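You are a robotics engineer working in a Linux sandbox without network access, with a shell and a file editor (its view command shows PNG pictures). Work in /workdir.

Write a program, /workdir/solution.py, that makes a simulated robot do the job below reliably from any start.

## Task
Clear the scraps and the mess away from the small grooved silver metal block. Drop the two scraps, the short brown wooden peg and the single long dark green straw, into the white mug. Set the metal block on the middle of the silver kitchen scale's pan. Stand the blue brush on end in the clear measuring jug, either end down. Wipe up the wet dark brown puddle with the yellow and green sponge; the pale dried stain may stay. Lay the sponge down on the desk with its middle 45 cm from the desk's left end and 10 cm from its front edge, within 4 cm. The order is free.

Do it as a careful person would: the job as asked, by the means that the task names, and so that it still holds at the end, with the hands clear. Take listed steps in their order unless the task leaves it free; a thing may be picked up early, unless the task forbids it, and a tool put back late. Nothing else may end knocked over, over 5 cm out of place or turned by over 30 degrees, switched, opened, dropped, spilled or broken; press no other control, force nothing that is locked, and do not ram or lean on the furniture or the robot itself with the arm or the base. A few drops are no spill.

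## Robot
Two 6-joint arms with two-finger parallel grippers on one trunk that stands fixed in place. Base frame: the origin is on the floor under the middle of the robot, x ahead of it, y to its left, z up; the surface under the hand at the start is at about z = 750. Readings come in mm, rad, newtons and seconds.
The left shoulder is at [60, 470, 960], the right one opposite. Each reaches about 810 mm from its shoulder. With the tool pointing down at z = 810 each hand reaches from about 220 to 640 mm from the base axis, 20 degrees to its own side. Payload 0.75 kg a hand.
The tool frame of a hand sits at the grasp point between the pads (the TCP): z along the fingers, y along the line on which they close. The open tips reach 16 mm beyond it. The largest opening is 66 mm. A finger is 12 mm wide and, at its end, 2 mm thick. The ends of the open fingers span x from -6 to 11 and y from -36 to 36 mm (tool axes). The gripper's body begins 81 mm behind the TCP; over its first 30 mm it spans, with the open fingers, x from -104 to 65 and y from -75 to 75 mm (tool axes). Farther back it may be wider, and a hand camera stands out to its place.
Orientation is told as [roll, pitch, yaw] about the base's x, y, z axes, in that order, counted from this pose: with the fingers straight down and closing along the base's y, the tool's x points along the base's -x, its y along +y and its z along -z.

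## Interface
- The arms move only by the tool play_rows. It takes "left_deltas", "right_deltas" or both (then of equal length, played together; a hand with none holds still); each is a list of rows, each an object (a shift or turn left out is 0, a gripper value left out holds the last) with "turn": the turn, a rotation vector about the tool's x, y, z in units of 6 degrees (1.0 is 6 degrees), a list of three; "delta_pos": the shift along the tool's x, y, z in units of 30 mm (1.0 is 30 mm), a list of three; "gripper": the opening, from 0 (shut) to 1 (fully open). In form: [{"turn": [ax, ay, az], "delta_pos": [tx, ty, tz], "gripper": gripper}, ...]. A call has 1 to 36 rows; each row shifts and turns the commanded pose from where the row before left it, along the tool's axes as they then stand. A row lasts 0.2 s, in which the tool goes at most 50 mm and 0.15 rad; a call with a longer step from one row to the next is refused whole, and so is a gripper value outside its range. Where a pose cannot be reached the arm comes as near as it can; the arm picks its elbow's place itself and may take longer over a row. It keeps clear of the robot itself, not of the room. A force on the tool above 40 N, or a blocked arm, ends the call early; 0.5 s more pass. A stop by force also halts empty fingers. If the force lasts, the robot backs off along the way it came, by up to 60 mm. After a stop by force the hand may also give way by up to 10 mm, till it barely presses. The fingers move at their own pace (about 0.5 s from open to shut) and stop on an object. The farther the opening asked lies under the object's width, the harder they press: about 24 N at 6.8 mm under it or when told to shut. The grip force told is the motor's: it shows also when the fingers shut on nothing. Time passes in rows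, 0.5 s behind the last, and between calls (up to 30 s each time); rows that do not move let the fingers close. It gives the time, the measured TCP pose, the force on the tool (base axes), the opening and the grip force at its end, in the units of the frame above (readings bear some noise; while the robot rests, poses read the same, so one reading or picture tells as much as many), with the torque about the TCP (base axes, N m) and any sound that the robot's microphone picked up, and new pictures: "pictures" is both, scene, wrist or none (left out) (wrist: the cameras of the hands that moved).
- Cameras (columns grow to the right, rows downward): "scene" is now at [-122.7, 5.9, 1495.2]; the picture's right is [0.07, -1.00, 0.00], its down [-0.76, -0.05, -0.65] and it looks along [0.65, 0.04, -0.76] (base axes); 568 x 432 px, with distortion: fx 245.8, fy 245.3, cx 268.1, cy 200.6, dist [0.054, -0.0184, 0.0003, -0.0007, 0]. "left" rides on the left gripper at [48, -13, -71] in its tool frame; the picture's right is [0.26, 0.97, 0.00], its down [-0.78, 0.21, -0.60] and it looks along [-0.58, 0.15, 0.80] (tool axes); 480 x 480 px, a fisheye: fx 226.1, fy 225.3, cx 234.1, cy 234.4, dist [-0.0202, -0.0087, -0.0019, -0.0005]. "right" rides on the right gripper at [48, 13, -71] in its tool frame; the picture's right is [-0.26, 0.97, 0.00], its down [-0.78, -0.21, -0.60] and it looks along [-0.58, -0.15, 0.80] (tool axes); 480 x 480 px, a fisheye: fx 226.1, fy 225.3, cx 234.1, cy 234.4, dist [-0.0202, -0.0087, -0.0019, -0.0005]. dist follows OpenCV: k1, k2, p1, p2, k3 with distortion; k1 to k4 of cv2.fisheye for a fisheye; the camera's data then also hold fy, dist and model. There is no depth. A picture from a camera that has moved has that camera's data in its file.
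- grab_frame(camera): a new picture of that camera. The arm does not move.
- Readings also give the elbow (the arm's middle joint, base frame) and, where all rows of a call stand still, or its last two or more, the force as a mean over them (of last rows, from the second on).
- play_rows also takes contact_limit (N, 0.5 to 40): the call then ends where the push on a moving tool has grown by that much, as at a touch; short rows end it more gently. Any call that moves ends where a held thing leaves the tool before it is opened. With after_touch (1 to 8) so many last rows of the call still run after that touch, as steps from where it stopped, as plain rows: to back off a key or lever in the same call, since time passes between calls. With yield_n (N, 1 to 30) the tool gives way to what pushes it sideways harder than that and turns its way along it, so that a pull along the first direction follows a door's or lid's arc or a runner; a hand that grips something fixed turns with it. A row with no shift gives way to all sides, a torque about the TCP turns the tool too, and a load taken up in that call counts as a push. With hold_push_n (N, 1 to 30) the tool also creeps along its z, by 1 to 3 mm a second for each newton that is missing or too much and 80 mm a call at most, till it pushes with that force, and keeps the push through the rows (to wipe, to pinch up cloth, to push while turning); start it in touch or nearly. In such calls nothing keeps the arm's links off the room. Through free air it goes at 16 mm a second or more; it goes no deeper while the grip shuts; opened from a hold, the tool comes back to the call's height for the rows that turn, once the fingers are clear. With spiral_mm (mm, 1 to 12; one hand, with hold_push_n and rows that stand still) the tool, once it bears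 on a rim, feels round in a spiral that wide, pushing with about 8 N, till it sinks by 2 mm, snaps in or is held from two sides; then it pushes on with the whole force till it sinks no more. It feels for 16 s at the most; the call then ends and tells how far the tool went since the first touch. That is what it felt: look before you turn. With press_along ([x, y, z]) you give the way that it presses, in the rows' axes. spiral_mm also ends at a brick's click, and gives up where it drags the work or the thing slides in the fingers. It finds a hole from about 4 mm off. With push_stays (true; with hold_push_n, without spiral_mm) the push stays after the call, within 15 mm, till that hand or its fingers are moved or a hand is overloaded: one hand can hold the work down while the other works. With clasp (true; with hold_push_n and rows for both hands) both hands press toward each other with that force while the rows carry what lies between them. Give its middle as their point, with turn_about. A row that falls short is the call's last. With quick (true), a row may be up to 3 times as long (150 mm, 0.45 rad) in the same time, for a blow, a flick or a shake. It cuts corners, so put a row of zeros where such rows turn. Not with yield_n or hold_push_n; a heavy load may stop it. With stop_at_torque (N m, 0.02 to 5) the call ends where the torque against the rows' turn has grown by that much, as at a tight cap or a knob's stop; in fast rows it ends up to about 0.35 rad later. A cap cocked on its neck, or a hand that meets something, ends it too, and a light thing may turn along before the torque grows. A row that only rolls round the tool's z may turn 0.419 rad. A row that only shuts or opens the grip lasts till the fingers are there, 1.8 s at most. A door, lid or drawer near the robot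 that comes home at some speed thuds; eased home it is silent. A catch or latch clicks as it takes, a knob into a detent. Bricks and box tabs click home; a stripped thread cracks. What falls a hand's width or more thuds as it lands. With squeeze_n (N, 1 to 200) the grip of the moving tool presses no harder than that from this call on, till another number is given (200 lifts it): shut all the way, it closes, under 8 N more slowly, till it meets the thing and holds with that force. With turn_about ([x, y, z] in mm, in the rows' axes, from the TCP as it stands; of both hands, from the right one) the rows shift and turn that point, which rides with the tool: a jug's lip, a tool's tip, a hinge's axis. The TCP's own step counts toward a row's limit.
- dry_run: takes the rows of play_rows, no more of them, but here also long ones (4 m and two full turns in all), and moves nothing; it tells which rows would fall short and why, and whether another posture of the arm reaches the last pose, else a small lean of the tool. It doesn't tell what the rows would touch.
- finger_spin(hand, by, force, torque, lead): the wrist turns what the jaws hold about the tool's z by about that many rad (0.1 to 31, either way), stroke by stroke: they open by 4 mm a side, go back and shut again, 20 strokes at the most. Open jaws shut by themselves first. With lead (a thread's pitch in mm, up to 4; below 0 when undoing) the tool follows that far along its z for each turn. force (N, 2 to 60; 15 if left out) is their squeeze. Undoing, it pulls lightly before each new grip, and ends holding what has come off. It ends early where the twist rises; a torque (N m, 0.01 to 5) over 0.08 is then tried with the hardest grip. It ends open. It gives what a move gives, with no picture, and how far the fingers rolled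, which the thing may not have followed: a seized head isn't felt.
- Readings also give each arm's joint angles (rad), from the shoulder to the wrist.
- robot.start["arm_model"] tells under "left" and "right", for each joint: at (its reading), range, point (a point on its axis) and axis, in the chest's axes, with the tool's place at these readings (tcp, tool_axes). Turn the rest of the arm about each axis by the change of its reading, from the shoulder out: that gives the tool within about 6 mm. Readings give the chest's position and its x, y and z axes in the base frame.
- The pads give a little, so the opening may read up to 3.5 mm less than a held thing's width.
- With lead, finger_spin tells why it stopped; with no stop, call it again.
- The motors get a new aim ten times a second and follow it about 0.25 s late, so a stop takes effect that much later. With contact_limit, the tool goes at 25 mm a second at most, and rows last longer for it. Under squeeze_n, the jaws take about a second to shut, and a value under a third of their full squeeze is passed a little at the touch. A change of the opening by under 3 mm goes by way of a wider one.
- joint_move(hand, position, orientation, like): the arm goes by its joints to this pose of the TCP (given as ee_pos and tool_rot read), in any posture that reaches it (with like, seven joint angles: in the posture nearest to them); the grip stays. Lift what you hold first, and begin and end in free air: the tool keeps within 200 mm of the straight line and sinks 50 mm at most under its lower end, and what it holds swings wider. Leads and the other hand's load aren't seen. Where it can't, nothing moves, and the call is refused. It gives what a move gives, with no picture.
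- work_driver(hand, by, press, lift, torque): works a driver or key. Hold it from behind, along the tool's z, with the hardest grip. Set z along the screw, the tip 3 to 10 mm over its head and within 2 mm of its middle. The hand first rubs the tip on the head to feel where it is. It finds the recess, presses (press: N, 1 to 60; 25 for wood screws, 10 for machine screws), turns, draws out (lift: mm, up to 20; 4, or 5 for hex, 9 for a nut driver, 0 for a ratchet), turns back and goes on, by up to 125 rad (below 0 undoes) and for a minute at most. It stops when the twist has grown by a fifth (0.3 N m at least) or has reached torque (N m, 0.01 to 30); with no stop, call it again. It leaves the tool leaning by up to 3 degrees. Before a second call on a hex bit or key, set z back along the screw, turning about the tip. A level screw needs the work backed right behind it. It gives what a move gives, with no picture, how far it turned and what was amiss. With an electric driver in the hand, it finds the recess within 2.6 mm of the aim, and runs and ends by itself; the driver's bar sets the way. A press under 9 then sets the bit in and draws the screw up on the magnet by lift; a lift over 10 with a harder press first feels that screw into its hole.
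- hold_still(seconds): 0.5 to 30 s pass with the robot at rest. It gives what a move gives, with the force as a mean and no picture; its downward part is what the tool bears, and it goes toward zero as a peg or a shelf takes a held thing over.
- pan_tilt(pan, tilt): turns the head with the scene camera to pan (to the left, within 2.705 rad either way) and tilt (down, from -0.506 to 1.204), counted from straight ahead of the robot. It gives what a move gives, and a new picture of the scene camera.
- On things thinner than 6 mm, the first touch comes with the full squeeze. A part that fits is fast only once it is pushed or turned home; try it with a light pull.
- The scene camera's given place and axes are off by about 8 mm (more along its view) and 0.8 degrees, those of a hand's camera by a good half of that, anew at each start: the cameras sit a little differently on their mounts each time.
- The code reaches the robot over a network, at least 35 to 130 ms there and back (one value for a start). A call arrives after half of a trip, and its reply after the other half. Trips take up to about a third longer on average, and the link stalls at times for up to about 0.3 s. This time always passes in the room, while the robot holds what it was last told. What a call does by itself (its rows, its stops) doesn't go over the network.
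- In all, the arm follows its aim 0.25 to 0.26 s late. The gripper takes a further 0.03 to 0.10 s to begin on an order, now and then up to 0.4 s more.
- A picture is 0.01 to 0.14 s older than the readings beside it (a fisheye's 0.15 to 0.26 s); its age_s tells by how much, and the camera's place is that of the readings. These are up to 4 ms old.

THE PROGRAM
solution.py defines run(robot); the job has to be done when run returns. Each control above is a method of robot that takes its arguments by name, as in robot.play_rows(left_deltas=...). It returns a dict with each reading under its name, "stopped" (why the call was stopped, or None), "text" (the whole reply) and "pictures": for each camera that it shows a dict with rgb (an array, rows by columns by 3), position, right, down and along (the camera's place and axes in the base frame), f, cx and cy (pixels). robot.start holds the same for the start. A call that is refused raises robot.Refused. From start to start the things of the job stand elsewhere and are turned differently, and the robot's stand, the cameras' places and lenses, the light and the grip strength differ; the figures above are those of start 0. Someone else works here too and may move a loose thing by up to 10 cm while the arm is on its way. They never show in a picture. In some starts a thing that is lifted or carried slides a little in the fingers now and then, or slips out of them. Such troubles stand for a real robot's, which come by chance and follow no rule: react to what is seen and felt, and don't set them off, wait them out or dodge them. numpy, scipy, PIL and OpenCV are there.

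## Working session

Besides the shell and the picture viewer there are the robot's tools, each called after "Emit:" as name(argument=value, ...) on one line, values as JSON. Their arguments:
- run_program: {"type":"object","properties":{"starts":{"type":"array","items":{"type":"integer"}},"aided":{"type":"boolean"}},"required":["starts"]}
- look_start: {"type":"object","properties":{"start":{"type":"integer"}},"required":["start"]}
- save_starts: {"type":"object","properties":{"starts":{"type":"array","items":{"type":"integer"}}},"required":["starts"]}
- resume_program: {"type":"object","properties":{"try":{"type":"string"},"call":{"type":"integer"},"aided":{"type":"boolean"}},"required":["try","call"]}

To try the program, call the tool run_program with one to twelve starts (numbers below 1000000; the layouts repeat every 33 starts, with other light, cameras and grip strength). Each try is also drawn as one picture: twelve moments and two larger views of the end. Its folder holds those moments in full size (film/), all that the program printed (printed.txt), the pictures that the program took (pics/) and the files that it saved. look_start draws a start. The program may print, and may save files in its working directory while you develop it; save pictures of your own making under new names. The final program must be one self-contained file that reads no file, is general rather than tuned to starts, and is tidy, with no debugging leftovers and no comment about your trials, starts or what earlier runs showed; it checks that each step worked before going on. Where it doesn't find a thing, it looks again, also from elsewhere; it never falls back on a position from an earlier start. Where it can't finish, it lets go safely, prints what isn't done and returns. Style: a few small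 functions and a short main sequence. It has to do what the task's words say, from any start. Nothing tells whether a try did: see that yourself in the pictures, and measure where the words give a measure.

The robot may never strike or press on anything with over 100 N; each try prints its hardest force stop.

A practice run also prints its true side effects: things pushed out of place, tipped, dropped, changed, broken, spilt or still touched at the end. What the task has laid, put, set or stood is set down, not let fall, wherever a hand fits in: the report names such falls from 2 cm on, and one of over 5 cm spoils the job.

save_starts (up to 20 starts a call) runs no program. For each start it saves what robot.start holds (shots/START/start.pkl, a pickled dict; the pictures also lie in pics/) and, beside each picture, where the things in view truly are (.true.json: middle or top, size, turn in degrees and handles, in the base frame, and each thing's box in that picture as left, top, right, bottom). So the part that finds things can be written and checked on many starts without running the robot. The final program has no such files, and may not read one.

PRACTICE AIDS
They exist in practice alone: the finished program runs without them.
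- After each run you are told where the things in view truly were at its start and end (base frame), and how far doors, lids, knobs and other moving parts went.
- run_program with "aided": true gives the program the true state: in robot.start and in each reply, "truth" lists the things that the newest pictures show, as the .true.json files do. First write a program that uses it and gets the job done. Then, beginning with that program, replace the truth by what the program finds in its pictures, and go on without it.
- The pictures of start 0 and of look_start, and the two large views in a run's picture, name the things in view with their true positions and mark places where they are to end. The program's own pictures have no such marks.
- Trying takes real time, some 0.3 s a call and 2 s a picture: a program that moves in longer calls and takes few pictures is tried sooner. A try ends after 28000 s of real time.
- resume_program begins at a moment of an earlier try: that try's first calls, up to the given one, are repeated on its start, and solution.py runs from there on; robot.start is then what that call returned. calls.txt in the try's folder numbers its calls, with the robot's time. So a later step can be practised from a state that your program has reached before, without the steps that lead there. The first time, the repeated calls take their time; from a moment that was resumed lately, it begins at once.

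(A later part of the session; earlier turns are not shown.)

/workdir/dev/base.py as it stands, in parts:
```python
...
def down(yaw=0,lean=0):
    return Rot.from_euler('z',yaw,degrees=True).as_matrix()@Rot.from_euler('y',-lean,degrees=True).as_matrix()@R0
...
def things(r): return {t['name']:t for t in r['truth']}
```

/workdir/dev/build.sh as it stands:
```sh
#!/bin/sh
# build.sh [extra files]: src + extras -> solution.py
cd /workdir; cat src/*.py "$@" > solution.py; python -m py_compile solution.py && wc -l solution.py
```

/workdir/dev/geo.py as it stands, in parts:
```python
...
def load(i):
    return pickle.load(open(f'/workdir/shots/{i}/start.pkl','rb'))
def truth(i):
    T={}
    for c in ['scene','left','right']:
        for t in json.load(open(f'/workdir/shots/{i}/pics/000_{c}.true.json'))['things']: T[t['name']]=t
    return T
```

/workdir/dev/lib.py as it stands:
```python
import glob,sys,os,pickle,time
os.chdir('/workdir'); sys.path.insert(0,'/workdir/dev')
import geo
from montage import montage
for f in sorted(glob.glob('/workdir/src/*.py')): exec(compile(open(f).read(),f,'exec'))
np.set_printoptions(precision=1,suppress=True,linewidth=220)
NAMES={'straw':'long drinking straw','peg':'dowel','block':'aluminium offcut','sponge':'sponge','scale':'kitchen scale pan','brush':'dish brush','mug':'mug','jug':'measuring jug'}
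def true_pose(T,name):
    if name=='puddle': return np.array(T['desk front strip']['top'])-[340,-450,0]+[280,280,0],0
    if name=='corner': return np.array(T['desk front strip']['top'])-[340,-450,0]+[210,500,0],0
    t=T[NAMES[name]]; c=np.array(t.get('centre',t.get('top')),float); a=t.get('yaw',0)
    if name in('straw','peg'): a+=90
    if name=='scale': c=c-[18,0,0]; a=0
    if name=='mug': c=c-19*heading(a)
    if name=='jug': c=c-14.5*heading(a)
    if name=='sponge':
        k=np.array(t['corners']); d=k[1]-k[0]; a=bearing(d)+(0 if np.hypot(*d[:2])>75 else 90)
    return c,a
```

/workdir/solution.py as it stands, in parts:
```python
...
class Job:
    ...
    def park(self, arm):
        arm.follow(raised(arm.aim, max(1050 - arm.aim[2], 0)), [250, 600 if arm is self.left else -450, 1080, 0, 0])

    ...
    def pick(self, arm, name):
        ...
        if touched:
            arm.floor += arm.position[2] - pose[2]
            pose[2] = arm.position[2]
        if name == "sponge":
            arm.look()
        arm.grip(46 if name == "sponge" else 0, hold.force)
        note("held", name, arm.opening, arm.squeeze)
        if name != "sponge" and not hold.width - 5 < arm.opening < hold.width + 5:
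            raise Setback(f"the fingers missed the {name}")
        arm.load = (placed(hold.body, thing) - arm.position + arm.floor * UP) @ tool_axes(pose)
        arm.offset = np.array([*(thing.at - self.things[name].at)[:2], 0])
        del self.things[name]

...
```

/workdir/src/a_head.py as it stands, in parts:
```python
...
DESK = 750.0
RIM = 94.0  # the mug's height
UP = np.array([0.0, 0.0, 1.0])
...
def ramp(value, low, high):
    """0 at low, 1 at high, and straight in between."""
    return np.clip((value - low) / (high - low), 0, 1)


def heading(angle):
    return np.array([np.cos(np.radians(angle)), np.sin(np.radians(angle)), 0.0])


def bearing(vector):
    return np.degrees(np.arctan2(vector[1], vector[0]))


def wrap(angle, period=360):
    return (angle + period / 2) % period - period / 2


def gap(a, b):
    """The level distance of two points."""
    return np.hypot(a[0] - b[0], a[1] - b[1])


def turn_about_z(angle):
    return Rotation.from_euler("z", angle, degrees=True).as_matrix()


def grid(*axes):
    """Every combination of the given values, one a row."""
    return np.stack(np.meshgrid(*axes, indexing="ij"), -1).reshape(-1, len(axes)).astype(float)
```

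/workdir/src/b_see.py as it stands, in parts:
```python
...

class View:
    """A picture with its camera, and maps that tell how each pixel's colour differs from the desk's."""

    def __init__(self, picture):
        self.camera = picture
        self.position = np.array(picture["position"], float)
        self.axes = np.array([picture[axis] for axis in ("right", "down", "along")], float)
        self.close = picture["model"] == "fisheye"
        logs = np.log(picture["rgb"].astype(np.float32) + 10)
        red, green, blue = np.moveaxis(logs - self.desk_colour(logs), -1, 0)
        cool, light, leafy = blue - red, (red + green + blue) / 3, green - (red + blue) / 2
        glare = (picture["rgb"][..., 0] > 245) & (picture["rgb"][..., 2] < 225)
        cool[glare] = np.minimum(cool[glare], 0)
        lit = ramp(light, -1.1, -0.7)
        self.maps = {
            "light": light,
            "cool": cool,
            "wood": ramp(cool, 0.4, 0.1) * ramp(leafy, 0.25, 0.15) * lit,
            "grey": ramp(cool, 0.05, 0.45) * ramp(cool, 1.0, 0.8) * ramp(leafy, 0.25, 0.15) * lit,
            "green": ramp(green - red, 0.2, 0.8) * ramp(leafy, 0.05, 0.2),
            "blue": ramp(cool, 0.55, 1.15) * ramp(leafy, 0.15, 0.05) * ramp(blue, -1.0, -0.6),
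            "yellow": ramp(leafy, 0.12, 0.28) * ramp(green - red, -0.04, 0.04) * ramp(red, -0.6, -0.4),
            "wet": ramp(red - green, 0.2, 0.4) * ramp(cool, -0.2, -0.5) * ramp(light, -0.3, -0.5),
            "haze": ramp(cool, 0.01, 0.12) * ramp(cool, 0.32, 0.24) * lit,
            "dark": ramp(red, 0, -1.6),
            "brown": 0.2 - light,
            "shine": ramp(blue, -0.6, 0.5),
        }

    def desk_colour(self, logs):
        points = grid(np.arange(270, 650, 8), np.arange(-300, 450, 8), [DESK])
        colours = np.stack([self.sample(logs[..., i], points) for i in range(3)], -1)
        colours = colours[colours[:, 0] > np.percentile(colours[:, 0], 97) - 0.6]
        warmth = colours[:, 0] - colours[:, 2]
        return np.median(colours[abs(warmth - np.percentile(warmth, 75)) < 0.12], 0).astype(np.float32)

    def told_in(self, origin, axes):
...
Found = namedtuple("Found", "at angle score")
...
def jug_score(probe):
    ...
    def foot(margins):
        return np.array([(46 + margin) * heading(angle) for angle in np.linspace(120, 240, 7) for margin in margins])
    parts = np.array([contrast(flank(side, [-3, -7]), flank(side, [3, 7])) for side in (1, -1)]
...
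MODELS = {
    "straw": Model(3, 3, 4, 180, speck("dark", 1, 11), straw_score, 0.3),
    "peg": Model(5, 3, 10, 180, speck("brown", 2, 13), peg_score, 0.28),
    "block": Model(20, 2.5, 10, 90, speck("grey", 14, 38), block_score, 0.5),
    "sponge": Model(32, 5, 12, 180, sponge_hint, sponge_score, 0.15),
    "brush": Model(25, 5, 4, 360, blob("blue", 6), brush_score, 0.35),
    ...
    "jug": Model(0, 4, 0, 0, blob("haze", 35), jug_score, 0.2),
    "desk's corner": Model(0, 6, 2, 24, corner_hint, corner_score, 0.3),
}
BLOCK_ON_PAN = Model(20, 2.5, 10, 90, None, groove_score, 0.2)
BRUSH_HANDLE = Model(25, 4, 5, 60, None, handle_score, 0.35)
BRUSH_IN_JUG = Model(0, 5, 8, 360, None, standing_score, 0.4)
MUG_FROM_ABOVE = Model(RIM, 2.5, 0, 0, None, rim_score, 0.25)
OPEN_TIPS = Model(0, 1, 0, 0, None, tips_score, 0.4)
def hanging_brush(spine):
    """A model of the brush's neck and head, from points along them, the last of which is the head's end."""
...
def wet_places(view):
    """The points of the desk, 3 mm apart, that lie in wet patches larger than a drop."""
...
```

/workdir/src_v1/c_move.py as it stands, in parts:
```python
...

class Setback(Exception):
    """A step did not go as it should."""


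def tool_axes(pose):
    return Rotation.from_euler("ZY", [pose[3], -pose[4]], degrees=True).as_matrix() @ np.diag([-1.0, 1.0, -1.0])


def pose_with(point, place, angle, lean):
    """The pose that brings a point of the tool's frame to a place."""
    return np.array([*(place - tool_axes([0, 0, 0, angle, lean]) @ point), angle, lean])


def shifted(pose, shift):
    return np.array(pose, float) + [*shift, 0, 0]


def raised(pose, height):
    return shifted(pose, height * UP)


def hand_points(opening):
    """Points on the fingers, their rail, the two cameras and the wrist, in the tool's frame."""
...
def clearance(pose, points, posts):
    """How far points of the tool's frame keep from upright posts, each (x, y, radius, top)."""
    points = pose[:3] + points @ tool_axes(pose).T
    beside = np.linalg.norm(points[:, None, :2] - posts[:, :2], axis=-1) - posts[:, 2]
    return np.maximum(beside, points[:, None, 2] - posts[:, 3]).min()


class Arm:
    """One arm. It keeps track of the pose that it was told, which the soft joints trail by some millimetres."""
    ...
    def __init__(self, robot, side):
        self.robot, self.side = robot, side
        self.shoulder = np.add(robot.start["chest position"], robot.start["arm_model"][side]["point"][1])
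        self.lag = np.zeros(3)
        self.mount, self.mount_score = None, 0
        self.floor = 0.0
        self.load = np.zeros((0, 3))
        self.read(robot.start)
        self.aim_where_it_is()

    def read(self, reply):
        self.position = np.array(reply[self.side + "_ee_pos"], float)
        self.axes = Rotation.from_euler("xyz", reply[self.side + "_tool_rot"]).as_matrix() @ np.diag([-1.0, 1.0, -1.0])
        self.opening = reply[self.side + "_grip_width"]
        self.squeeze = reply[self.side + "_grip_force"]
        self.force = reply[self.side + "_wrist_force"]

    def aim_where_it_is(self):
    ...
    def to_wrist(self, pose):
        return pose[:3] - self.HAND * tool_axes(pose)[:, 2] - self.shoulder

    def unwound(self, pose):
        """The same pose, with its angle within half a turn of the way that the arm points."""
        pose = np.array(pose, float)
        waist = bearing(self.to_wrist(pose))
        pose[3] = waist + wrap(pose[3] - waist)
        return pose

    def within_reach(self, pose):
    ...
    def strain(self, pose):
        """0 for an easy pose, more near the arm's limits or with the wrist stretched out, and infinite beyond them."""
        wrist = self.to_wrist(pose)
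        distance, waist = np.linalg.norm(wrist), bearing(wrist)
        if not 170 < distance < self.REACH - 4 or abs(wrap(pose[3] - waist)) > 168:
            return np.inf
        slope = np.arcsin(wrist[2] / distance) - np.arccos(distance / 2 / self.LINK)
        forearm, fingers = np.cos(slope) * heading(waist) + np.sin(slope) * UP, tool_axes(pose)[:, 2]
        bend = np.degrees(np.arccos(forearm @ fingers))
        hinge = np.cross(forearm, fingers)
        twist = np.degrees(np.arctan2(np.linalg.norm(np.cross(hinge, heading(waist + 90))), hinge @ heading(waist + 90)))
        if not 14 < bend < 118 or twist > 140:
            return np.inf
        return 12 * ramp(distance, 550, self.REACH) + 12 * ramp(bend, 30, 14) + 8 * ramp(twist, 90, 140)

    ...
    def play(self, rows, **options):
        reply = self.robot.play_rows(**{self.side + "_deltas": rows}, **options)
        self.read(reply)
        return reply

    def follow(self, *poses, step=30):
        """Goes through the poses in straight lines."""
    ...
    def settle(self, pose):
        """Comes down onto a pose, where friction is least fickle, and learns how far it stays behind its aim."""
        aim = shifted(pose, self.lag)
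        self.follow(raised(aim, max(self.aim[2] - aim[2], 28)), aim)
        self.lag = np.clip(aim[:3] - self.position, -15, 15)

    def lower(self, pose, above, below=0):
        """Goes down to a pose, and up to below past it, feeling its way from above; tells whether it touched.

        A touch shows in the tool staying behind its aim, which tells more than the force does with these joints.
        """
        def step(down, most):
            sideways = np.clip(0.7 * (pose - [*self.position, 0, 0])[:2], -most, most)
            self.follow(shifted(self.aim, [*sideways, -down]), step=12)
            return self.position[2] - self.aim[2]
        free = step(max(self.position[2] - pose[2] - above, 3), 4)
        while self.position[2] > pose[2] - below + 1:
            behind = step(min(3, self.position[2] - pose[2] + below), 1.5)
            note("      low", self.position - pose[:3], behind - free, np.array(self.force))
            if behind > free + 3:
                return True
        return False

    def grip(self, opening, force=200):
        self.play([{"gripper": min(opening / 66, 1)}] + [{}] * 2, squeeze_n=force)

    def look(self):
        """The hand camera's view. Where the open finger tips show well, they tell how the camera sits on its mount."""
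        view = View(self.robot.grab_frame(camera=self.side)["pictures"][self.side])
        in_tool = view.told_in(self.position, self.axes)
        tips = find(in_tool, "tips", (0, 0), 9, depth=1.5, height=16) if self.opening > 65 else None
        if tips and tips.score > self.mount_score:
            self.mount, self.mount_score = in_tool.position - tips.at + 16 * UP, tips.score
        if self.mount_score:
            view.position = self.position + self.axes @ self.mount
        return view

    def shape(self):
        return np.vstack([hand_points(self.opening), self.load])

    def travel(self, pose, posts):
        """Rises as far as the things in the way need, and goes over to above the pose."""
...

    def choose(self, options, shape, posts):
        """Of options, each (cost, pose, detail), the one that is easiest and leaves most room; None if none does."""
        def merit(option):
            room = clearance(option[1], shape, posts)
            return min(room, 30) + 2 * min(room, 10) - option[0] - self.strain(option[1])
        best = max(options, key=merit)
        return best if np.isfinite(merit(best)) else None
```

```bash
cd /workdir && python - <<'EOF'
p='src/b_see.py'; s=open(p).read()
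s=s.replace('''        cool, light, leafy = blue - red, (red + green + blue) / 3, green - (red + blue) / 2
        glare = (picture["rgb"][..., 0] > 245) & (picture["rgb"][..., 2] < 225)
        cool[glare] = np.minimum(cool[glare], 0)
''','''        clipped = (picture["rgb"] > CLIPPED) & (picture["rgb"][..., 2:] < 225)
        red, green = (np.where(clipped[..., i], np.maximum(part, blue), part) for i, part in enumerate((red, green)))
        cool, light, leafy = blue - red, (red + green + blue) / 3, green - (red + blue) / 2
''')
s=s.replace('''ramp(cool, -0.2, -0.5) * ramp(light, -0.3, -0.5),''','''ramp(cool, -0.2, -0.5) * ramp(light, -0.3, -0.5) * ramp(red, -1.35, -1.05),''')
s=s.replace('''    def desk_colour(self, logs):
''','''    def desk_colour(self, logs):
        """The wood's usual brightness, with the hue that it has where it is not overexposed."""
''')
s=s.replace('''        return np.median(colours[abs(warmth - np.percentile(warmth, 75)) < 0.12], 0).astype(np.float32)
''','''        wood = colours[abs(warmth - np.percentile(warmth, 75)) < 0.12]
        plain = wood[wood[:, 0] <= max(np.log(CLIPPED + 10), np.percentile(wood[:, 0], 15))]
        return (np.median(plain - plain[:, 2:], 0) + np.median(wood[:, 2])).astype(np.float32)
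''')
s=s.replace('''class View:''','''CLIPPED = 245


class View:''')
s=s.replace("(46 + margin) * heading(angle)","(48 + margin) * heading(angle)")
open(p,'w').write(s)

p='src/c_move.py'; s=open(p).read()
s=s.replace('''        self.floor = 0.0
        self.load = np.zeros((0, 3))
''','''        self.offsets, self.floor = [], 0.0
        self.load, self.picked_at = NOTHING, None
''')
s=s.replace('''        self.force = reply[self.side + "_wrist_force"]
''','''
    def holds(self):
        return len(self.load) > 0 and self.opening > 2 and self.squeeze > 1.5

    def offset(self):
        """From a place as the head camera tells it to the same place as this arm reads it, learnt at each grasp."""
        return np.array([*np.median(self.offsets or [[0, 0]], 0), self.floor])
''')
s=s.replace('''        self.lag = np.clip(aim[:3] - self.position, -15, 15)''','''        self.lag = np.clip(self.aim[:3] - self.position, -15, 15)''')
s=s.replace('''            note("      low", self.position - pose[:3], behind - free, np.array(self.force))
''','')
s=s.replace('''    def grip(self, opening, force=200):
        self.play([{"gripper": min(opening / 66, 1)}] + [{}] * 2, squeeze_n=force)
''','''    def grip(self, opening):
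        self.play([{"gripper": opening / OPEN}, {}, {}])

    def release(self, opening=OPEN):
        self.grip(opening)
        self.load = NOTHING
''')
s=s.replace('''find(in_tool, "tips", (0, 0), 9, depth=1.5, height=16) if self.opening > 65 else None''','''find(in_tool, OPEN_TIPS, (0, 0, 16), 9, depth=1.5) if self.opening > OPEN - 1 else None''')
s=s.replace("12 * ramp(bend, 30, 14)","12 * ramp(bend, 26, 14)")
a=s.index('    def choose(')
s=s[:a]+'''    def choose(self, options, shape, posts):
        """Of options, each (cost, poses, detail), the one that is easiest and leaves most room, as a plan."""
        def plan(cost, poses, detail):
            cost += max(self.strain(pose) for pose in poses)
            room = min(clearance(pose, shape, posts) for pose in poses) if np.isfinite(cost) else 0
            return Plan(min(room, 30) + 2 * min(room, 10) - cost, poses, detail)
        return max((plan(*option) for option in options), key=lambda candidate: candidate.merit)

    def within_limits(self, plan):
        if not np.isfinite(plan.merit):
            raise Setback(f"the {self.side} arm does not reach that far")
        return plan


'''
s=s.replace('''class Setback(Exception):''','''OPEN = 66.0
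NOTHING = np.zeros((0, 3))
Plan = namedtuple("Plan", "merit poses detail")


class Setback(Exception):''')
open(p,'w').write(s)
EOF
cat > src/d_job.py <<'EOF'
# ---------------------------------------------------------------- knowing where things are

# Upright posts that cover each thing: (along, across, radius, height).
POSTS = {
    "block": [(0, 0, 26, 20)],
    "peg": [(x, 0, 6, 9) for x in range(-20, 21, 10)],
    "straw": [(x, 0, 5, 6) for x in range(-60, 61, 12)],
    "sponge": [(x, y, 22, 32) for x in (-27, 0, 27) for y in (-12, 12)],
    "brush": [(x, 0, 15, 30) for x in range(-115, 90, 20)] + [(102, 0, 26, 40)],
    "scale": [(x, y, 30, 18) for x in range(-85, 86, 34) for y in range(-60, 61, 30)],
    "mug": [(0, 0, 41, 95), (0, 0, 70, 85)],
    "jug": [(0, 0, 64, 145), (0, 0, 90, 135)],
    "standing brush": [(70, 0, 45, 245)],
}
FIXTURES = ("scale", "mug", "jug", "desk's corner")


def placed(points, thing):
    """Points of a thing's own frame in the base frame."""
    return np.array(points, float) @ turn_about_z(thing.angle).T + thing.at


def pan_middle(scale):
    """The pan lies behind the scale's display and keys."""
    return scale.at + 18 * heading(wrap(scale.angle, 180)) + 18 * UP


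def sponge_goal(corner):
    return placed([100, -450, 0], corner)


class Room:
    """The robot's arms, and what it knows of the things on the desk, as the head camera tells their places."""

    def __init__(self, robot):
        self.robot = robot
        self.left, self.right = Arm(robot, "left"), Arm(robot, "right")
        self.things, self.wet = {}, NOTHING
        self.dropped, self.wiped = set(), False

    def head_view(self, pan=0.3, tilt=0.92):
        return View(self.robot.pan_tilt(pan=np.degrees(0) + pan, tilt=tilt)["pictures"]["scene"])

    def survey(self):
        """Takes the arms out of the way and looks the desk over."""
        for arm in (self.left, self.right):
            arm.park()
        view = self.head_view()
        found = {name: find(view, model) for name, model in MODELS.items()}
        found.update({name: found[name] or self.things.get(name) for name in FIXTURES})
        if found["scale"] and not found["block"]:
            found["block"] = find(view, BLOCK_ON_PAN, pan_middle(found["scale"]), 75)
        if found["jug"] and (standing := find(view, BRUSH_IN_JUG, found["jug"].at, 30)):
            found.update({"standing brush": standing, "brush": None})
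        self.things = {name: thing for name, thing in found.items() if thing}
        self.wet = wet_places(view)

    def other_views(self):
        yield self.head_view(0.6, 0.8)
        yield self.head_view(0.0, 1.05)
        for arm, place in ((self.left, (320, 400)), (self.left, (420, 180)), (self.right, (340, -130))):
            arm.travel([*place, DESK + 270, bearing(place - arm.shoulder[:2]) + 150, 0], self.posts())
            view = arm.look()
            arm.park()
            yield view

    def need(self, name):
        """The thing as last seen; if the survey missed it, it is looked for from elsewhere."""
        if name not in self.things:
            thing = next(filter(None, (find(view, MODELS[name]) for view in self.other_views())), None)
            if thing is None:
                raise Setback(f"the {name} is nowhere to be seen")
            self.things[name] = thing
        return self.things[name]

    def posts(self, *ignored):
        posts = [(*placed([x, y, 0], thing)[:2], radius, thing.at[2] + height) for name, thing in self.things.items()
                 if name not in ignored for x, y, radius, height in POSTS.get(name, [])]
        return np.array(posts + [(0, 0, 1, 0)], float)


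def sight(arm, model, expected, limit, depth=0):
    """The thing as the hand's camera shows it, no farther than limit from where it is expected."""
    thing = find(arm.look(), model, expected.at, limit + 60, expected.angle, depth)
    if thing is None or gap(thing.at, expected.at) > limit:
        raise Setback(f"the {arm.side} hand's camera does not show the thing where it was")
    return thing


# ---------------------------------------------------------------- picking up and setting down

# Where along a thing it may be held, at which turns to it, how high the finger tips go, how wide the fingers open,
# how far they shut, how wide they then stay, the wanted, least and most lean, and points that outline the thing.
Hold = namedtuple("Hold", "spots turns tips opening shut width leans body")
HOLDS = {
    "block": Hold([0], [0, 90, 180, 270], 5, 60, 0, 37, (0, -20, 25), grid([-19, 19], [-19, 19], [0, 20])),
    "peg": Hold([0, -8, 8], [0, 180], 0, 28, 0, 8, (0, -20, 30), grid([-25, 0, 25], [0], [4])),
    "straw": Hold([-30, 30, -40, 40, -50, 50], [0, 180], 0, 26, 0, 6, (-15, -25, 25), grid([-61, -30, 0, 30, 61], [0], [3])),
    "sponge": Hold([0, -12, 12], [0, 180], 14, OPEN, 46, 47, (0, -20, 20), grid([-45, 0, 45], [-30, 30], [0, 32])),
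    "brush": Hold([-85], [0, 180], 4, 44, 0, 24, (-15, -20, 20),
                  [(x, 0, np.interp(x, [-125, -65, 20, 100], [15, 18, 27, 36])) for x in range(-125, 120, 12)] + [(125, 0, 21)]),
}
FINGER_TIPS = np.array([2.5, 0.0, 16.0])


def grasp_pose(hold, thing, spot, turn, lean):
    return pose_with(FINGER_TIPS, placed([spot, 0, hold.tips], thing), thing.angle + turn, lean)


def plan_grasp(room, arm, name):
    """A long thing is best held with its longer end toward the tool's +x, so that it can be turned upright."""
    hold, thing = HOLDS[name], room.need(name)
    wanted, least, most = hold.leans
    options = []
    for spot, turn, lean in grid(hold.spots, hold.turns, np.arange(least, most + 1, 5)):
        pose = grasp_pose(hold, thing, spot, turn, lean)
        backward = abs(spot) > 20 and spot * np.cos(np.radians(turn)) < 0
        cost = 0.3 * abs(lean - (-wanted if backward else wanted)) + 0.2 * abs(spot) + 15 * backward
        options.append((cost + 0.02 * abs(arm.swivel(pose)), [pose], (spot, turn, lean)))
    return arm.choose(options, hand_points(hold.opening), room.posts(name))


def hover_over(room, arm, name, grasp):
    """Brings the open fingers to just above their grasp, by the hand's camera; gives the thing as the arm reads it."""
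    hold, model = HOLDS[name], BRUSH_HANDLE if name == "brush" else MODELS[name]
    thing = room.things[name]
    if name == "block" and thing.at[2] > DESK + 9:
        model = BLOCK_ON_PAN
    thing = thing._replace(at=thing.at + arm.offset())
    arm.grip(OPEN)
    arm.travel(raised(grasp_pose(hold, thing, *grasp), 140), room.posts())
    arm.settle(raised(grasp_pose(hold, thing, *grasp), 110))
    thing = sight(arm, model, thing, 50)
    for _ in range(3):
        arm.settle(raised(grasp_pose(hold, thing, *grasp), 46 - hold.tips))
        thing = sight(arm, model, thing, 20)
        pose = grasp_pose(hold, thing, *grasp)
        along, across, _ = abs((pose[:3] - arm.position) @ turn_about_z(pose[3]))
        if along < 6 and across < min(4, (hold.opening - np.ptp(hold.body, axis=0)[1]) / 3):
            break
    return thing


def pick(room, arm, name):
    hold, grasp = HOLDS[name], arm.within_limits(plan_grasp(room, arm, name)).detail
    thing = hover_over(room, arm, name, grasp)
    pose = grasp_pose(hold, thing, *grasp)
    arm.grip(hold.opening)
    touched = arm.lower(pose, 28 if name == "sponge" else 16, 0 if hold.tips else 16)
    early = arm.position[2] - pose[2] if touched else 0
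    if early > 12:
        raise Setback(f"the fingers landed on something beside the {name}")
    arm.grip(hold.shut)
    arm.load = (placed(hold.body, thing) + early * UP - arm.position) @ tool_axes(pose)
    if not arm.holds() or abs(arm.opening - hold.width) > 5:
        arm.release(hold.opening)
        raise Setback(f"the fingers missed the {name}")
    arm.floor += early
    arm.offsets.append((thing.at - room.things.pop(name).at)[:2])
    arm.picked_at = np.array([*arm.position, *pose[3:]])


def plan_set_down(room, arm, places, cost=lambda place: 0):
    """The hand drifts toward the shoulder as it rises, so the fingers are best opened across that line."""
    middle = arm.load.mean(0)
    rise = -((arm.load - middle) @ tool_axes(arm.picked_at).T)[:, 2].min()
    options = []
    for place in places:
        for swivel in range(-160, 161, 20):
            pose = pose_with(middle, place + rise * UP, bearing(place - arm.shoulder) + swivel, arm.picked_at[4])
            options.append((cost(place) + 0.4 * abs(wrap(swivel, 180)) + 0.02 * abs(swivel), [pose], None))
    plan = arm.choose(options, arm.shape(), room.posts(*["scale"] * int(places[0][2] > DESK + 9)))
    return shifted(arm.within_limits(plan).poses[0], arm.offset())


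def set_down(room, arm, pose):
    """Lowers what the hand holds till it stands, lets go and rises; a soft thing is not pressed down."""
    arm.travel(raised(pose, 55), room.posts())
    arm.settle(raised(pose, 25))
    arm.lower(pose, 12, 1 if arm.squeeze < 15 else 20)
    arm.release(min(arm.opening + 28, OPEN))
    arm.follow(raised(arm.aim, 80), step=10)


def fetch(room, arm, name):
    """Picks a thing up; if this arm can't get at it well, the other one first brings it to a free place between them."""
    other = room.left if arm is room.right else room.right
    if plan_grasp(room, arm, name).merit < min(plan_grasp(room, other, name).merit, 0):
        front = room.need("desk's corner").at[0]
        places = grid(front + np.arange(50, 200, 20), np.arange(-100, 200, 20), [DESK])
        pick(room, other, name)
        set_down(room, other, plan_set_down(room, other, places, lambda place: 0.4 * max(gap(place, arm.shoulder), 540)))
        room.survey()
    pick(room, arm, name)


def put_back(room, arm):
    if arm.holds():
        set_down(room, arm, arm.picked_at)
    elif len(arm.load):
        arm.release()


# ---------------------------------------------------------------- the steps

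def weigh_block(room):
    room.need("scale")
    fetch(room, room.right, "block")
    set_down(room, room.right, plan_set_down(room, room.right, [pan_middle(room.need("scale"))]))


def block_is_weighed(room):
    block, scale = room.things.get("block"), room.things.get("scale")
    return bool(block and scale) and np.linalg.norm(block.at - pan_middle(scale)) < 15


def plan_upright(room, arm, place, slope, headroom):
    """The pose in which the long thing in the hand hangs at that slope, with its far end at the place."""
    near, far = sorted(arm.load[[0, -1]], key=np.linalg.norm)
    along = far - near
    side = np.sign(along[0])
    lean = side * (slope - np.degrees(np.arctan2(along[2], abs(along[0]))))
    poses = [pose_with(far, place, angle, lean) for angle in range(-180, 180, 10)]
    options = [(0.1 * abs(wrap(pose[3] + 90 * (side - 1) + 75)), [pose, raised(pose, headroom)], None) for pose in poses]
    return arm.within_limits(arm.choose(options, hand_points(arm.opening), room.posts())).poses[0]


def find_rim(room, arm):
    """Looks down into the mug, and follows it if it has been moved; gives the middle of its rim as the arm reads it."""
    mug = room.need("mug")
    mug = mug._replace(at=mug.at + arm.offset())
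    for _ in range(3):
        pose = pose_with(np.array([45.0, 0, 105]), mug.at + RIM * UP, bearing(mug.at - arm.shoulder), 0)
        arm.travel(raised(pose, 25), room.posts())
        arm.settle(pose)
        expected, mug = mug, sight(arm, MUG_FROM_ABOVE, mug, 130, depth=3)
        if gap(mug.at, expected.at) < 30:
            return mug.at + RIM * UP
    raise Setback("the mug does not stay in its place")


def drop_in_mug(room, name):
    arm = room.left
    room.need("mug")
    fetch(room, arm, name)
    rim = find_rim(room, arm)
    if name == "straw":
        pose = plan_upright(room, arm, rim - 50 * UP, 78, 100)
        arm.follow(raised(arm.aim, 40), raised(pose, 110))
    else:
        pose = pose_with(arm.load.mean(0), rim - 6 * UP, *arm.aim[3:])
    arm.settle(raised(pose, 70 if name == "straw" else 30))
    arm.lower(pose, 3)
    if not arm.holds():
        raise Setback(f"the {name} has left the fingers")
    arm.release(26)
    room.dropped.add(name)
    arm.follow(raised(arm.aim, 100))


def is_in_mug(room, name):
    return name in room.dropped and name not in room.things


def strokes_over(wet, angle):
    """Where the sponge's middle goes, lane by lane to and fro, to cover the wet places with its length at that angle."""
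    axes = turn_about_z(angle)
    along, across, _ = (wet @ axes).T
    count = int(np.ceil((np.ptp(along) + 1) / 64))
    middle, way = (along.min() + along.max()) / 2, []
    for lane in middle + (np.arange(count) - (count - 1) / 2) * np.ptp(along) / count:
        inside = across[abs(along - lane) < 33]
        if len(inside):
            spare = max(50 - np.ptp(inside), 0) / 2
            way += [axes @ [lane, end, DESK] for end in (inside.min() - spare, inside.max() + spare)] * 4
    return way


def wipe(room, arm):
    """Presses the sponge down a little and rubs it over the largest cluster of wet places."""
    wet = room.wet[np.linalg.norm(room.wet - room.wet[len(room.wet) // 2], axis=1) < 150]
    sole = arm.load[::2].mean(0)
    options = []
    for angle in range(-180, 180, 15):
        poses = [pose_with(sole, place, angle, arm.picked_at[4]) for place in strokes_over(wet, angle)]
        options.append((0.5 * len(poses) + 0.02 * abs(arm.swivel(poses[0])), poses[::8] + poses[1::8], poses))
    plan = arm.within_limits(arm.choose(options, arm.shape(), room.posts()))
    poses = [shifted(pose, arm.offset()) for pose in plan.detail]
    arm.travel(raised(poses[0], 55), room.posts())
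    arm.settle(raised(poses[0], 25))
    arm.lower(poses[0], 9, 7)
    press = arm.aim[:3] - poses[0][:3]
    arm.follow(*[shifted(pose, press) for pose in poses], step=10)
    arm.follow(raised(arm.aim, 70), step=15)
    room.wiped = True


def wipe_and_lay_sponge(room):
    arm, goal = room.left, sponge_goal(room.need("desk's corner"))
    fetch(room, arm, "sponge")
    pose = plan_set_down(room, arm, [goal])
    for _ in range(3):
        if len(room.wet) == 0:
            break
        wipe(room, arm)
        arm.travel(raised(pose, 55), room.posts())
        room.wet = wet_places(room.head_view())
    set_down(room, arm, pose)


def desk_is_dry(room):
    return room.wiped and len(room.wet) == 0


def sponge_is_laid(room):
    sponge, corner = room.things.get("sponge"), room.things.get("desk's corner")
    return bool(sponge and corner) and gap(sponge.at, sponge_goal(corner)) < 22


def centre_over_jug(room, arm, pose, limit):
    """Shifts the hand till the head camera shows the brush's head on the jug's axis; gives the pose that does it."""
    for _ in range(4):
        arm.settle(pose)
        view = room.head_view()
        points = arm.position + arm.load @ arm.axes.T - arm.floor * UP
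        jug = find(view, MODELS["jug"], room.things["jug"].at, limit)
        head = find(view, hanging_brush(points[-9:-1] - points[-1]), points[-1], 80)
        if not jug or not head:
            raise Setback("the head camera does not show both the jug and the brush")
        room.things["jug"] = jug
        miss = (jug.at - head.at) * [1, 1, 0]
        pose = np.array([*(arm.position + miss)[:2], *pose[2:]])
        if np.linalg.norm(miss) < 8:
            return pose
    raise Setback("the brush does not get over the jug")


def stand_brush(room):
    arm = room.left
    room.need("jug")
    fetch(room, arm, "brush")
    pose = shifted(plan_upright(room, arm, room.need("jug").at + 4 * UP, 82, 175), arm.offset())
    arm.travel(raised(pose, 200), room.posts())
    pose = raised(centre_over_jug(room, arm, raised(pose, 170), 130), -170)
    arm.lower(raised(pose, 110), 3)
    if not find(room.head_view(), MODELS["jug"], room.things["jug"].at, 8):
        raise Setback("the brush has caught on the jug")
    arm.lower(pose, 15, 30)
    arm.release()
    arm.follow(shifted(arm.aim, -110 * arm.aim_axes[:, 2]), step=10)


STEPS = [
    (weigh_block, {"the block is not on the middle of the scale's pan": block_is_weighed}),
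    (lambda room: drop_in_mug(room, "peg"), {"the peg is not in the mug": lambda room: is_in_mug(room, "peg")}),
    (lambda room: drop_in_mug(room, "straw"), {"the straw is not in the mug": lambda room: is_in_mug(room, "straw")}),
    (wipe_and_lay_sponge, {"the puddle is not wiped up": desk_is_dry, "the sponge is not in its place": sponge_is_laid}),
    (stand_brush, {"the brush does not stand in the jug": lambda room: "standing brush" in room.things}),
]


def recover(room):
    """Sets down whatever the hands hold and looks the desk over; a further setback on the way is met in the same way."""
    for _ in range(4):
        try:
            for arm in (room.left, room.right):
                put_back(room, arm)
            return room.survey()
        except Setback as setback:
            print(setback)


def see_to(room, step, checks, tries):
    """Does a step, and again if need be, till the pictures show that it has worked."""
    for _ in range(tries):
        if all(check(room) for check in checks.values()):
            return
        try:
            step(room)
        except Setback as setback:
            print(setback)
        recover(room)


def run(robot):
    room = Room(robot)
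    recover(room)
    for tries in (4, 2):
        for step, checks in STEPS:
            see_to(room, step, checks, tries)
    undone = [fault for _, checks in STEPS for fault, check in checks.items() if not check(room)]
    print("Not done: " + "; ".join(undone) if undone else "All done.")
EOF
sed -i 's/pan=np.degrees(0) + pan/pan=pan/' src/d_job.py
python - <<'EOF'
p='/workdir/src/c_move.py'; s=open(p).read()
s=s.replace('''    def unwound(self, pose):
        """The same pose, with its angle within half a turn of the way that the arm points."""
        pose = np.array(pose, float)
        waist = bearing(self.to_wrist(pose))
        pose[3] = waist + wrap(pose[3] - waist)
        return pose
''','''    def swivel(self, pose):
        """How far the hand is turned from the way that the arm points."""
        return wrap(pose[3] - bearing(self.to_wrist(pose)))

    def unwound(self, pose):
        """The same pose, with its angle within half a turn of the way that the arm points."""
        pose = np.array(pose, float)
        pose[3] = bearing(self.to_wrist(pose)) + self.swivel(pose)
        return pose
''')
s=s.replace("abs(wrap(pose[3] - waist)) > 168","abs(self.swivel(pose)) > 168")
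s=s.replace('''    def choose(self''','''    def park(self):
        """Rises, and goes to the side, out of the head camera's way."""
        pose = np.array([250, 600 if self.side == "left" else -450, 1080, 0, 0])
        if not np.allclose(self.aim, pose):
            self.follow(raised(self.aim, max(1060 - self.aim[2], 0)), pose)

    def choose(self''')
open(p,'w').write(s)
EOF
cat > dev/hook.py <<'EOF'


# ---- development hooks
import pickle, os, time as _time
np.set_printoptions(precision=1, suppress=True, linewidth=200)
LOG = []
NOTES = []
def note(*a):
    NOTES.append(" ".join(str(round(float(x), 2)) if isinstance(x, (float, np.floating)) else str(x) for x in a))
class Spy:
    n = 0
    def __init__(s, robot):
        s.r = robot; s.start = robot.start; s.Refused = robot.Refused; LOG.append(("start", {}, robot.start))
    def __getattr__(s, name):
        def call(**k):
            r = getattr(s.r, name)(**k); Spy.n += 1; LOG.append((name, k, r))
            if r.get("stopped"): note(f"#{s.n} STOP", r["stopped"][:150])
            if "fell short" in r["text"] or "short of" in r["text"]: note(f"#{s.n} SHORT", r["text"][:200])
            for line in r["text"].split("\n"):
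                if "sound" in line.lower() or "heard" in line.lower(): note(f"#{s.n} SOUND", line[:150])
            return r
        return call
_NAMES = {id(m): n for n, m in MODELS.items()}
_NAMES.update({id(v): k for k, v in list(globals().items()) if isinstance(v, Model)})
_find = find
def find(view, model, near=None, *a, **k):
    f = _find(view, model._replace(least=-9), near, *a, **k)
    name = _NAMES.get(id(model), "hanging")
    ok = f.score >= model.least
    note(f"   #{Spy.n}", "wfind" if view.close else "sfind", name, "" if ok else "NONE", f.at, f.angle, f.score, *(("d", f.at[:2] - near[:2]) if near is not None else ()))
    return f if ok else None
def _wrap(owner, name, after):
    get, put = (owner.get, owner.__setitem__) if isinstance(owner, dict) else (lambda n: getattr(owner, n), lambda n, v: setattr(owner, n, v))
    old = get(name)
    def new(*a, **k):
        r = old(*a, **k); after(r, *a, **k); return r
    put(name, new)
_G = globals()
_wrap(Arm, "lower", lambda r, arm, pose, *a: note(f"#{Spy.n} lower", arm.side, "touch" if r else "free", arm.position - pose[:3]))
_wrap(Arm, "choose", lambda r, arm, o, shape, posts: note("   plan", arm.side, r.merit, r.poses[0], "room", float(min(clearance(p, shape, posts) for p in r.poses)), r.detail if isinstance(r.detail, tuple) and not print else ""))
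_wrap(Room, "survey", lambda r, room: note(f"#{Spy.n} SURVEY t", LOG[-1][2]["t"], sorted(set(room.things) - set(FIXTURES)), "wet", len(room.wet), *(("block off", room.things["block"].at - pan_middle(room.things["scale"])) if "block" in room.things and room.things["block"].at[2] > 760 else ()), *(("sponge off", (room.things["sponge"].at - sponge_goal(room.things["desk's corner"]))[:2]) if room.wiped and "sponge" in room.things else ())))
_wrap(_G, "pick", lambda r, room, arm, name: note(f"#{Spy.n} PICKED", name, arm.side, "w", arm.opening, arm.squeeze, "offset", arm.offsets[-1], "floor", arm.floor))
_wrap(_G, "wet_places", lambda r, view: note(f"   #{Spy.n} wet", len(r), *((r.min(0)[:2], r.max(0)[:2]) if len(r) else ())))
_run = run
def run(robot):
    spy = Spy(robot)
    import builtins
    globals()["print"] = lambda *a: (note("PRINT", f"#{spy.n}", *a), builtins.print(f"#{spy.n}", *a))
    t = _time.process_time()
    try:
        _run(spy)
    finally:
        note("cpu", _time.process_time() - t)
        pickle.dump(LOG, open("log.pkl", "wb")); open("notes.txt", "w").write("\n".join(NOTES) + "\n")
EOF
cat > dev/n.sh <<'EOF'
#!/bin/sh
grep -v "sfind [^h][^[]*\[[^d]*$" /workdir/runs/$1/notes.txt | grep -v "OPEN_TIPS\|BRUSH_IN_JUG NONE" | cut -c1-170
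EOF
cat > dev/t_plan.py <<'EOF'
from lib import *
class Fake:
    def __init__(s,i): s.start=geo.load(i)
def true_room(i):
    T=geo.truth(i); room=Room(Fake(i))
    for n in MODELS:
        c,a=true_pose(T,'corner' if n.startswith('desk') else n); c[2]=750
        room.things[n]=Found(c,a,1)
    return room,T
def true_posts(room,*ign):
    old=dict(POSTS)
    POSTS['mug']=[(0,0,39,95)]+[(x,0,7,85) for x in(45,55,63,70)]
    POSTS['jug']=[(0,0,47+0.09*z,z) for z in (30,60,90,120,145)]+[(x,0,8,135) for x in(65,75,85,97)]
    p=room.posts(*ign); POSTS.update(old); return p
if __name__=='__main__':
  for i in range(33):
    room,T=true_room(i); out=[]
    for n in('block','peg','straw','sponge','brush'):
        arm=room.right if n=='block' else room.left; other=room.left if n=='block' else room.right
        p=plan_grasp(room,arm,n); q=plan_grasp(room,other,n); tag=''
        if p.merit<min(q.merit,0): p,arm,tag=q,other,'*'
        out.append(f"{n[:2]}{tag:1} m{p.merit:3.0f} r{clearance(p.poses[0],hand_points(HOLDS[n].opening),true_posts(room,n)):3.0f} s{p.detail[0]:3.0f} l{p.detail[2]:3.0f}")
        del room.things[n]
    print(f'{i:2d}',' | '.join(out))
EOF
dev/build.sh dev/hook.py && cd dev && python t_plan.py
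```

```text
1023 solution.py
 0 bl  m  8 r  8 s  0 l 25 | pe  m 38 r 21 s  0 l  0 | st  m 25 r 19 s-30 l-15 | sp  m 50 r 76 s  0 l  0 | br  m 29 r 71 s-85 l-10
 1 bl  m 25 r 17 s  0 l 15 | pe  m 28 r 16 s -8 l-15 | st  m 14 r 21 s 50 l-10 | sp  m 49 r 49 s  0 l  0 | br  m 30 r 76 s-85 l-15
 2 bl  m 35 r 33 s  0 l 25 | pe  m 40 r 21 s  0 l  0 | st  m 24 r 47 s 50 l-25 | sp  m 49 r 61 s  0 l  0 | br  m 29 r 85 s-85 l-10
 3 bl  m 29 r 17 s  0 l 25 | pe  m 24 r 20 s -8 l 10 | st  m 36 r 32 s-50 l-20 | sp  m  3 r 16 s  0 l  5 | br  m 30 r103 s-85 l-15
 4 bl  m 19 r 13 s  0 l 25 | pe  m 35 r 21 s  0 l -5 | st  m 40 r 38 s-30 l-25 | sp  m 48 r 34 s  0 l  5 | br  m 30 r 96 s-85 l-15
 5 bl  m 16 r 11 s  0 l 25 | pe  m 40 r 21 s  0 l  0 | st  m 14 r 47 s 50 l-25 | sp  m 50 r 67 s  0 l  0 | br  m 27 r 71 s-85 l -5
 6 bl* m 32 r 30 s  0 l-20 | pe  m 39 r 21 s  0 l  0 | st  m 44 r 42 s-30 l-15 | sp  m 49 r111 s  0 l  0 | br  m 29 r120 s-85 l-10
 7 bl* m 47 r 34 s  0 l  0 | pe  m 40 r 21 s  0 l  0 | st  m 28 r 38 s-50 l-25 | sp  m 44 r 41 s  0 l-20 | br  m 27 r109 s-85 l -5
 8 bl  m  8 r  6 s  0 l-20 | pe  m 30 r 19 s -8 l-10 | st  m 23 r 33 s 50 l-25 | sp  m 45 r 33 s  0 l 10 | br  m 29 r 66 s-85 l-10
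 9 bl  m 12 r  6 s  0 l 20 | pe  m 40 r 21 s  0 l  0 | st  m 21 r 28 s-40 l-20 | sp  m 49 r103 s  0 l  0 | br  m 29 r 77 s-85 l-10
10 bl* m -5 r 20 s  0 l-20 | pe  m 22 r 14 s -8 l-20 | st  m 11 r 32 s 50 l-25 | sp  m 49 r 82 s  0 l  0 | br  m 26 r 62 s-85 l  0
11 bl  m 14 r  9 s  0 l 20 | pe  m 39 r 21 s  0 l  0 | st  m 27 r 18 s-50 l-25 | sp  m 43 r 44 s  0 l 10 | br  m 29 r 78 s-85 l-10
12 bl  m 32 r  7 s  0 l 25 | pe  m 32 r 20 s  0 l 10 | st  m 44 r 37 s-30 l-15 | sp  m 49 r 85 s  0 l  0 | br  m 29 r121 s-85 l-15
13 bl  m 39 r 27 s  0 l 25 | pe  m 32 r 21 s  0 l  5 | st  m 39 r 30 s-40 l-25 | sp  m 41 r 44 s  0 l-10 | br  m 29 r104 s-85 l-15
14 bl* m 32 r 17 s  0 l 10 | pe  m 40 r 21 s  0 l  0 | st  m 11 r 11 s 30 l-25 | sp  m 48 r 61 s  0 l  0 | br  m 26 r 60 s-85 l -5
15 bl* m 23 r 12 s  0 l-20 | pe  m 35 r 21 s  0 l -5 | st  m 38 r 42 s-30 l-15 | sp  m 41 r 34 s  0 l 10 | br  m 30 r111 s-85 l-15
16 bl* m -9 r  4 s  0 l 25 | pe  m 37 r 21 s  0 l -5 | st  m 37 r 43 s-40 l-20 | sp  m 44 r 63 s 12 l -5 | br  m 27 r101 s-85 l -5
17 bl  m 13 r  9 s  0 l 20 | pe  m 39 r 21 s  0 l  0 | st  m 25 r 17 s-30 l-15 | sp  m 50 r 44 s  0 l  0 | br  m 29 r 94 s-85 l-10
18 bl  m 32 r 26 s  0 l 25 | pe  m 40 r 21 s  0 l  0 | st  m 25 r 11 s-30 l-15 | sp  m 50 r 72 s  0 l  0 | br  m 29 r 73 s-85 l-10
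19 bl* m 35 r  8 s  0 l-10 | pe  m 34 r 20 s -8 l -5 | st  m 21 r 23 s-40 l-20 | sp  m 38 r 38 s  0 l  0 | br  m 27 r 76 s-85 l -5
20 bl  m 36 r 28 s  0 l 20 | pe  m 39 r 21 s  0 l  0 | st  m 44 r 33 s-30 l-15 | sp  m 49 r 78 s  0 l  0 | br  m 29 r120 s-85 l-10
21 bl* m 43 r 25 s  0 l  0 | pe  m 39 r 21 s  0 l  0 | st  m 28 r 25 s-50 l-25 | sp  m 45 r 33 s  0 l 10 | br  m 27 r109 s-85 l -5
22 bl* m 18 r 30 s  0 l-20 | pe  m 34 r 20 s -8 l -5 | st  m 28 r 30 s-30 l-15 | sp  m-66 r  5 s  0 l  0 | br  m 27 r112 s-85 l -5
23 bl* m 46 r 28 s  0 l  0 | pe  m 39 r 21 s  0 l  5 | st  m 28 r 38 s-50 l-25 | sp  m 48 r 49 s  0 l  5 | br  m 29 r105 s-85 l-10
24 bl  m 30 r 16 s  0 l 25 | pe  m 39 r 21 s  0 l  0 | st  m 44 r 42 s-30 l-15 | sp  m 43 r 31 s 12 l  5 | br  m 29 r120 s-85 l-10
25 bl  m 26 r 11 s  0 l 15 | pe  m 35 r 20 s -8 l -5 | st  m 35 r 40 s-30 l -5 | sp  m 48 r 61 s  0 l  0 | br  m 29 r120 s-85 l-10
26 bl  m 13 r  6 s  0 l 20 | pe  m 39 r 21 s  0 l  0 | st  m 38 r 38 s 30 l -5 | sp  m 50 r129 s  0 l  0 | br  m 27 r 64 s-85 l -5
27 bl  m  8 r  3 s  0 l  0 | pe  m 31 r 21 s  0 l -5 | st  m 44 r 42 s-30 l-15 | sp  m 39 r 47 s  0 l-20 | br  m 29 r128 s-85 l-15
28 bl  m  6 r  5 s  0 l 25 | pe  m 24 r 14 s -8 l-20 | st  m -9 r 25 s 50 l-25 | sp  m 50 r101 s  0 l  0 | br  m 29 r 65 s-85 l-10
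29 bl  m 24 r 17 s  0 l 25 | pe  m 35 r 20 s -8 l -5 | st  m 44 r 30 s-30 l-15 | sp  m 47 r 65 s  0 l  0 | br  m 29 r106 s-85 l-10
30 bl* m 41 r 22 s  0 l  0 | pe  m 40 r 21 s  0 l  0 | st  m 17 r 30 s-50 l-25 | sp  m 48 r 75 s  0 l  0 | br  m 27 r 67 s-85 l -5
31 bl  m  4 r  4 s  0 l 25 | pe  m 40 r 21 s  0 l  0 | st  m 16 r 49 s 50 l-25 | sp  m 48 r 33 s  0 l  0 | br  m 27 r 75 s-85 l -5
32 bl  m 15 r 13 s  0 l 20 | pe  m 32 r 20 s -8 l -5 | st  m 25 r 11 s-30 l-15 | sp  m 49 r 63 s  0 l  0 | br  m 29 r 89 s-85 l-10
```

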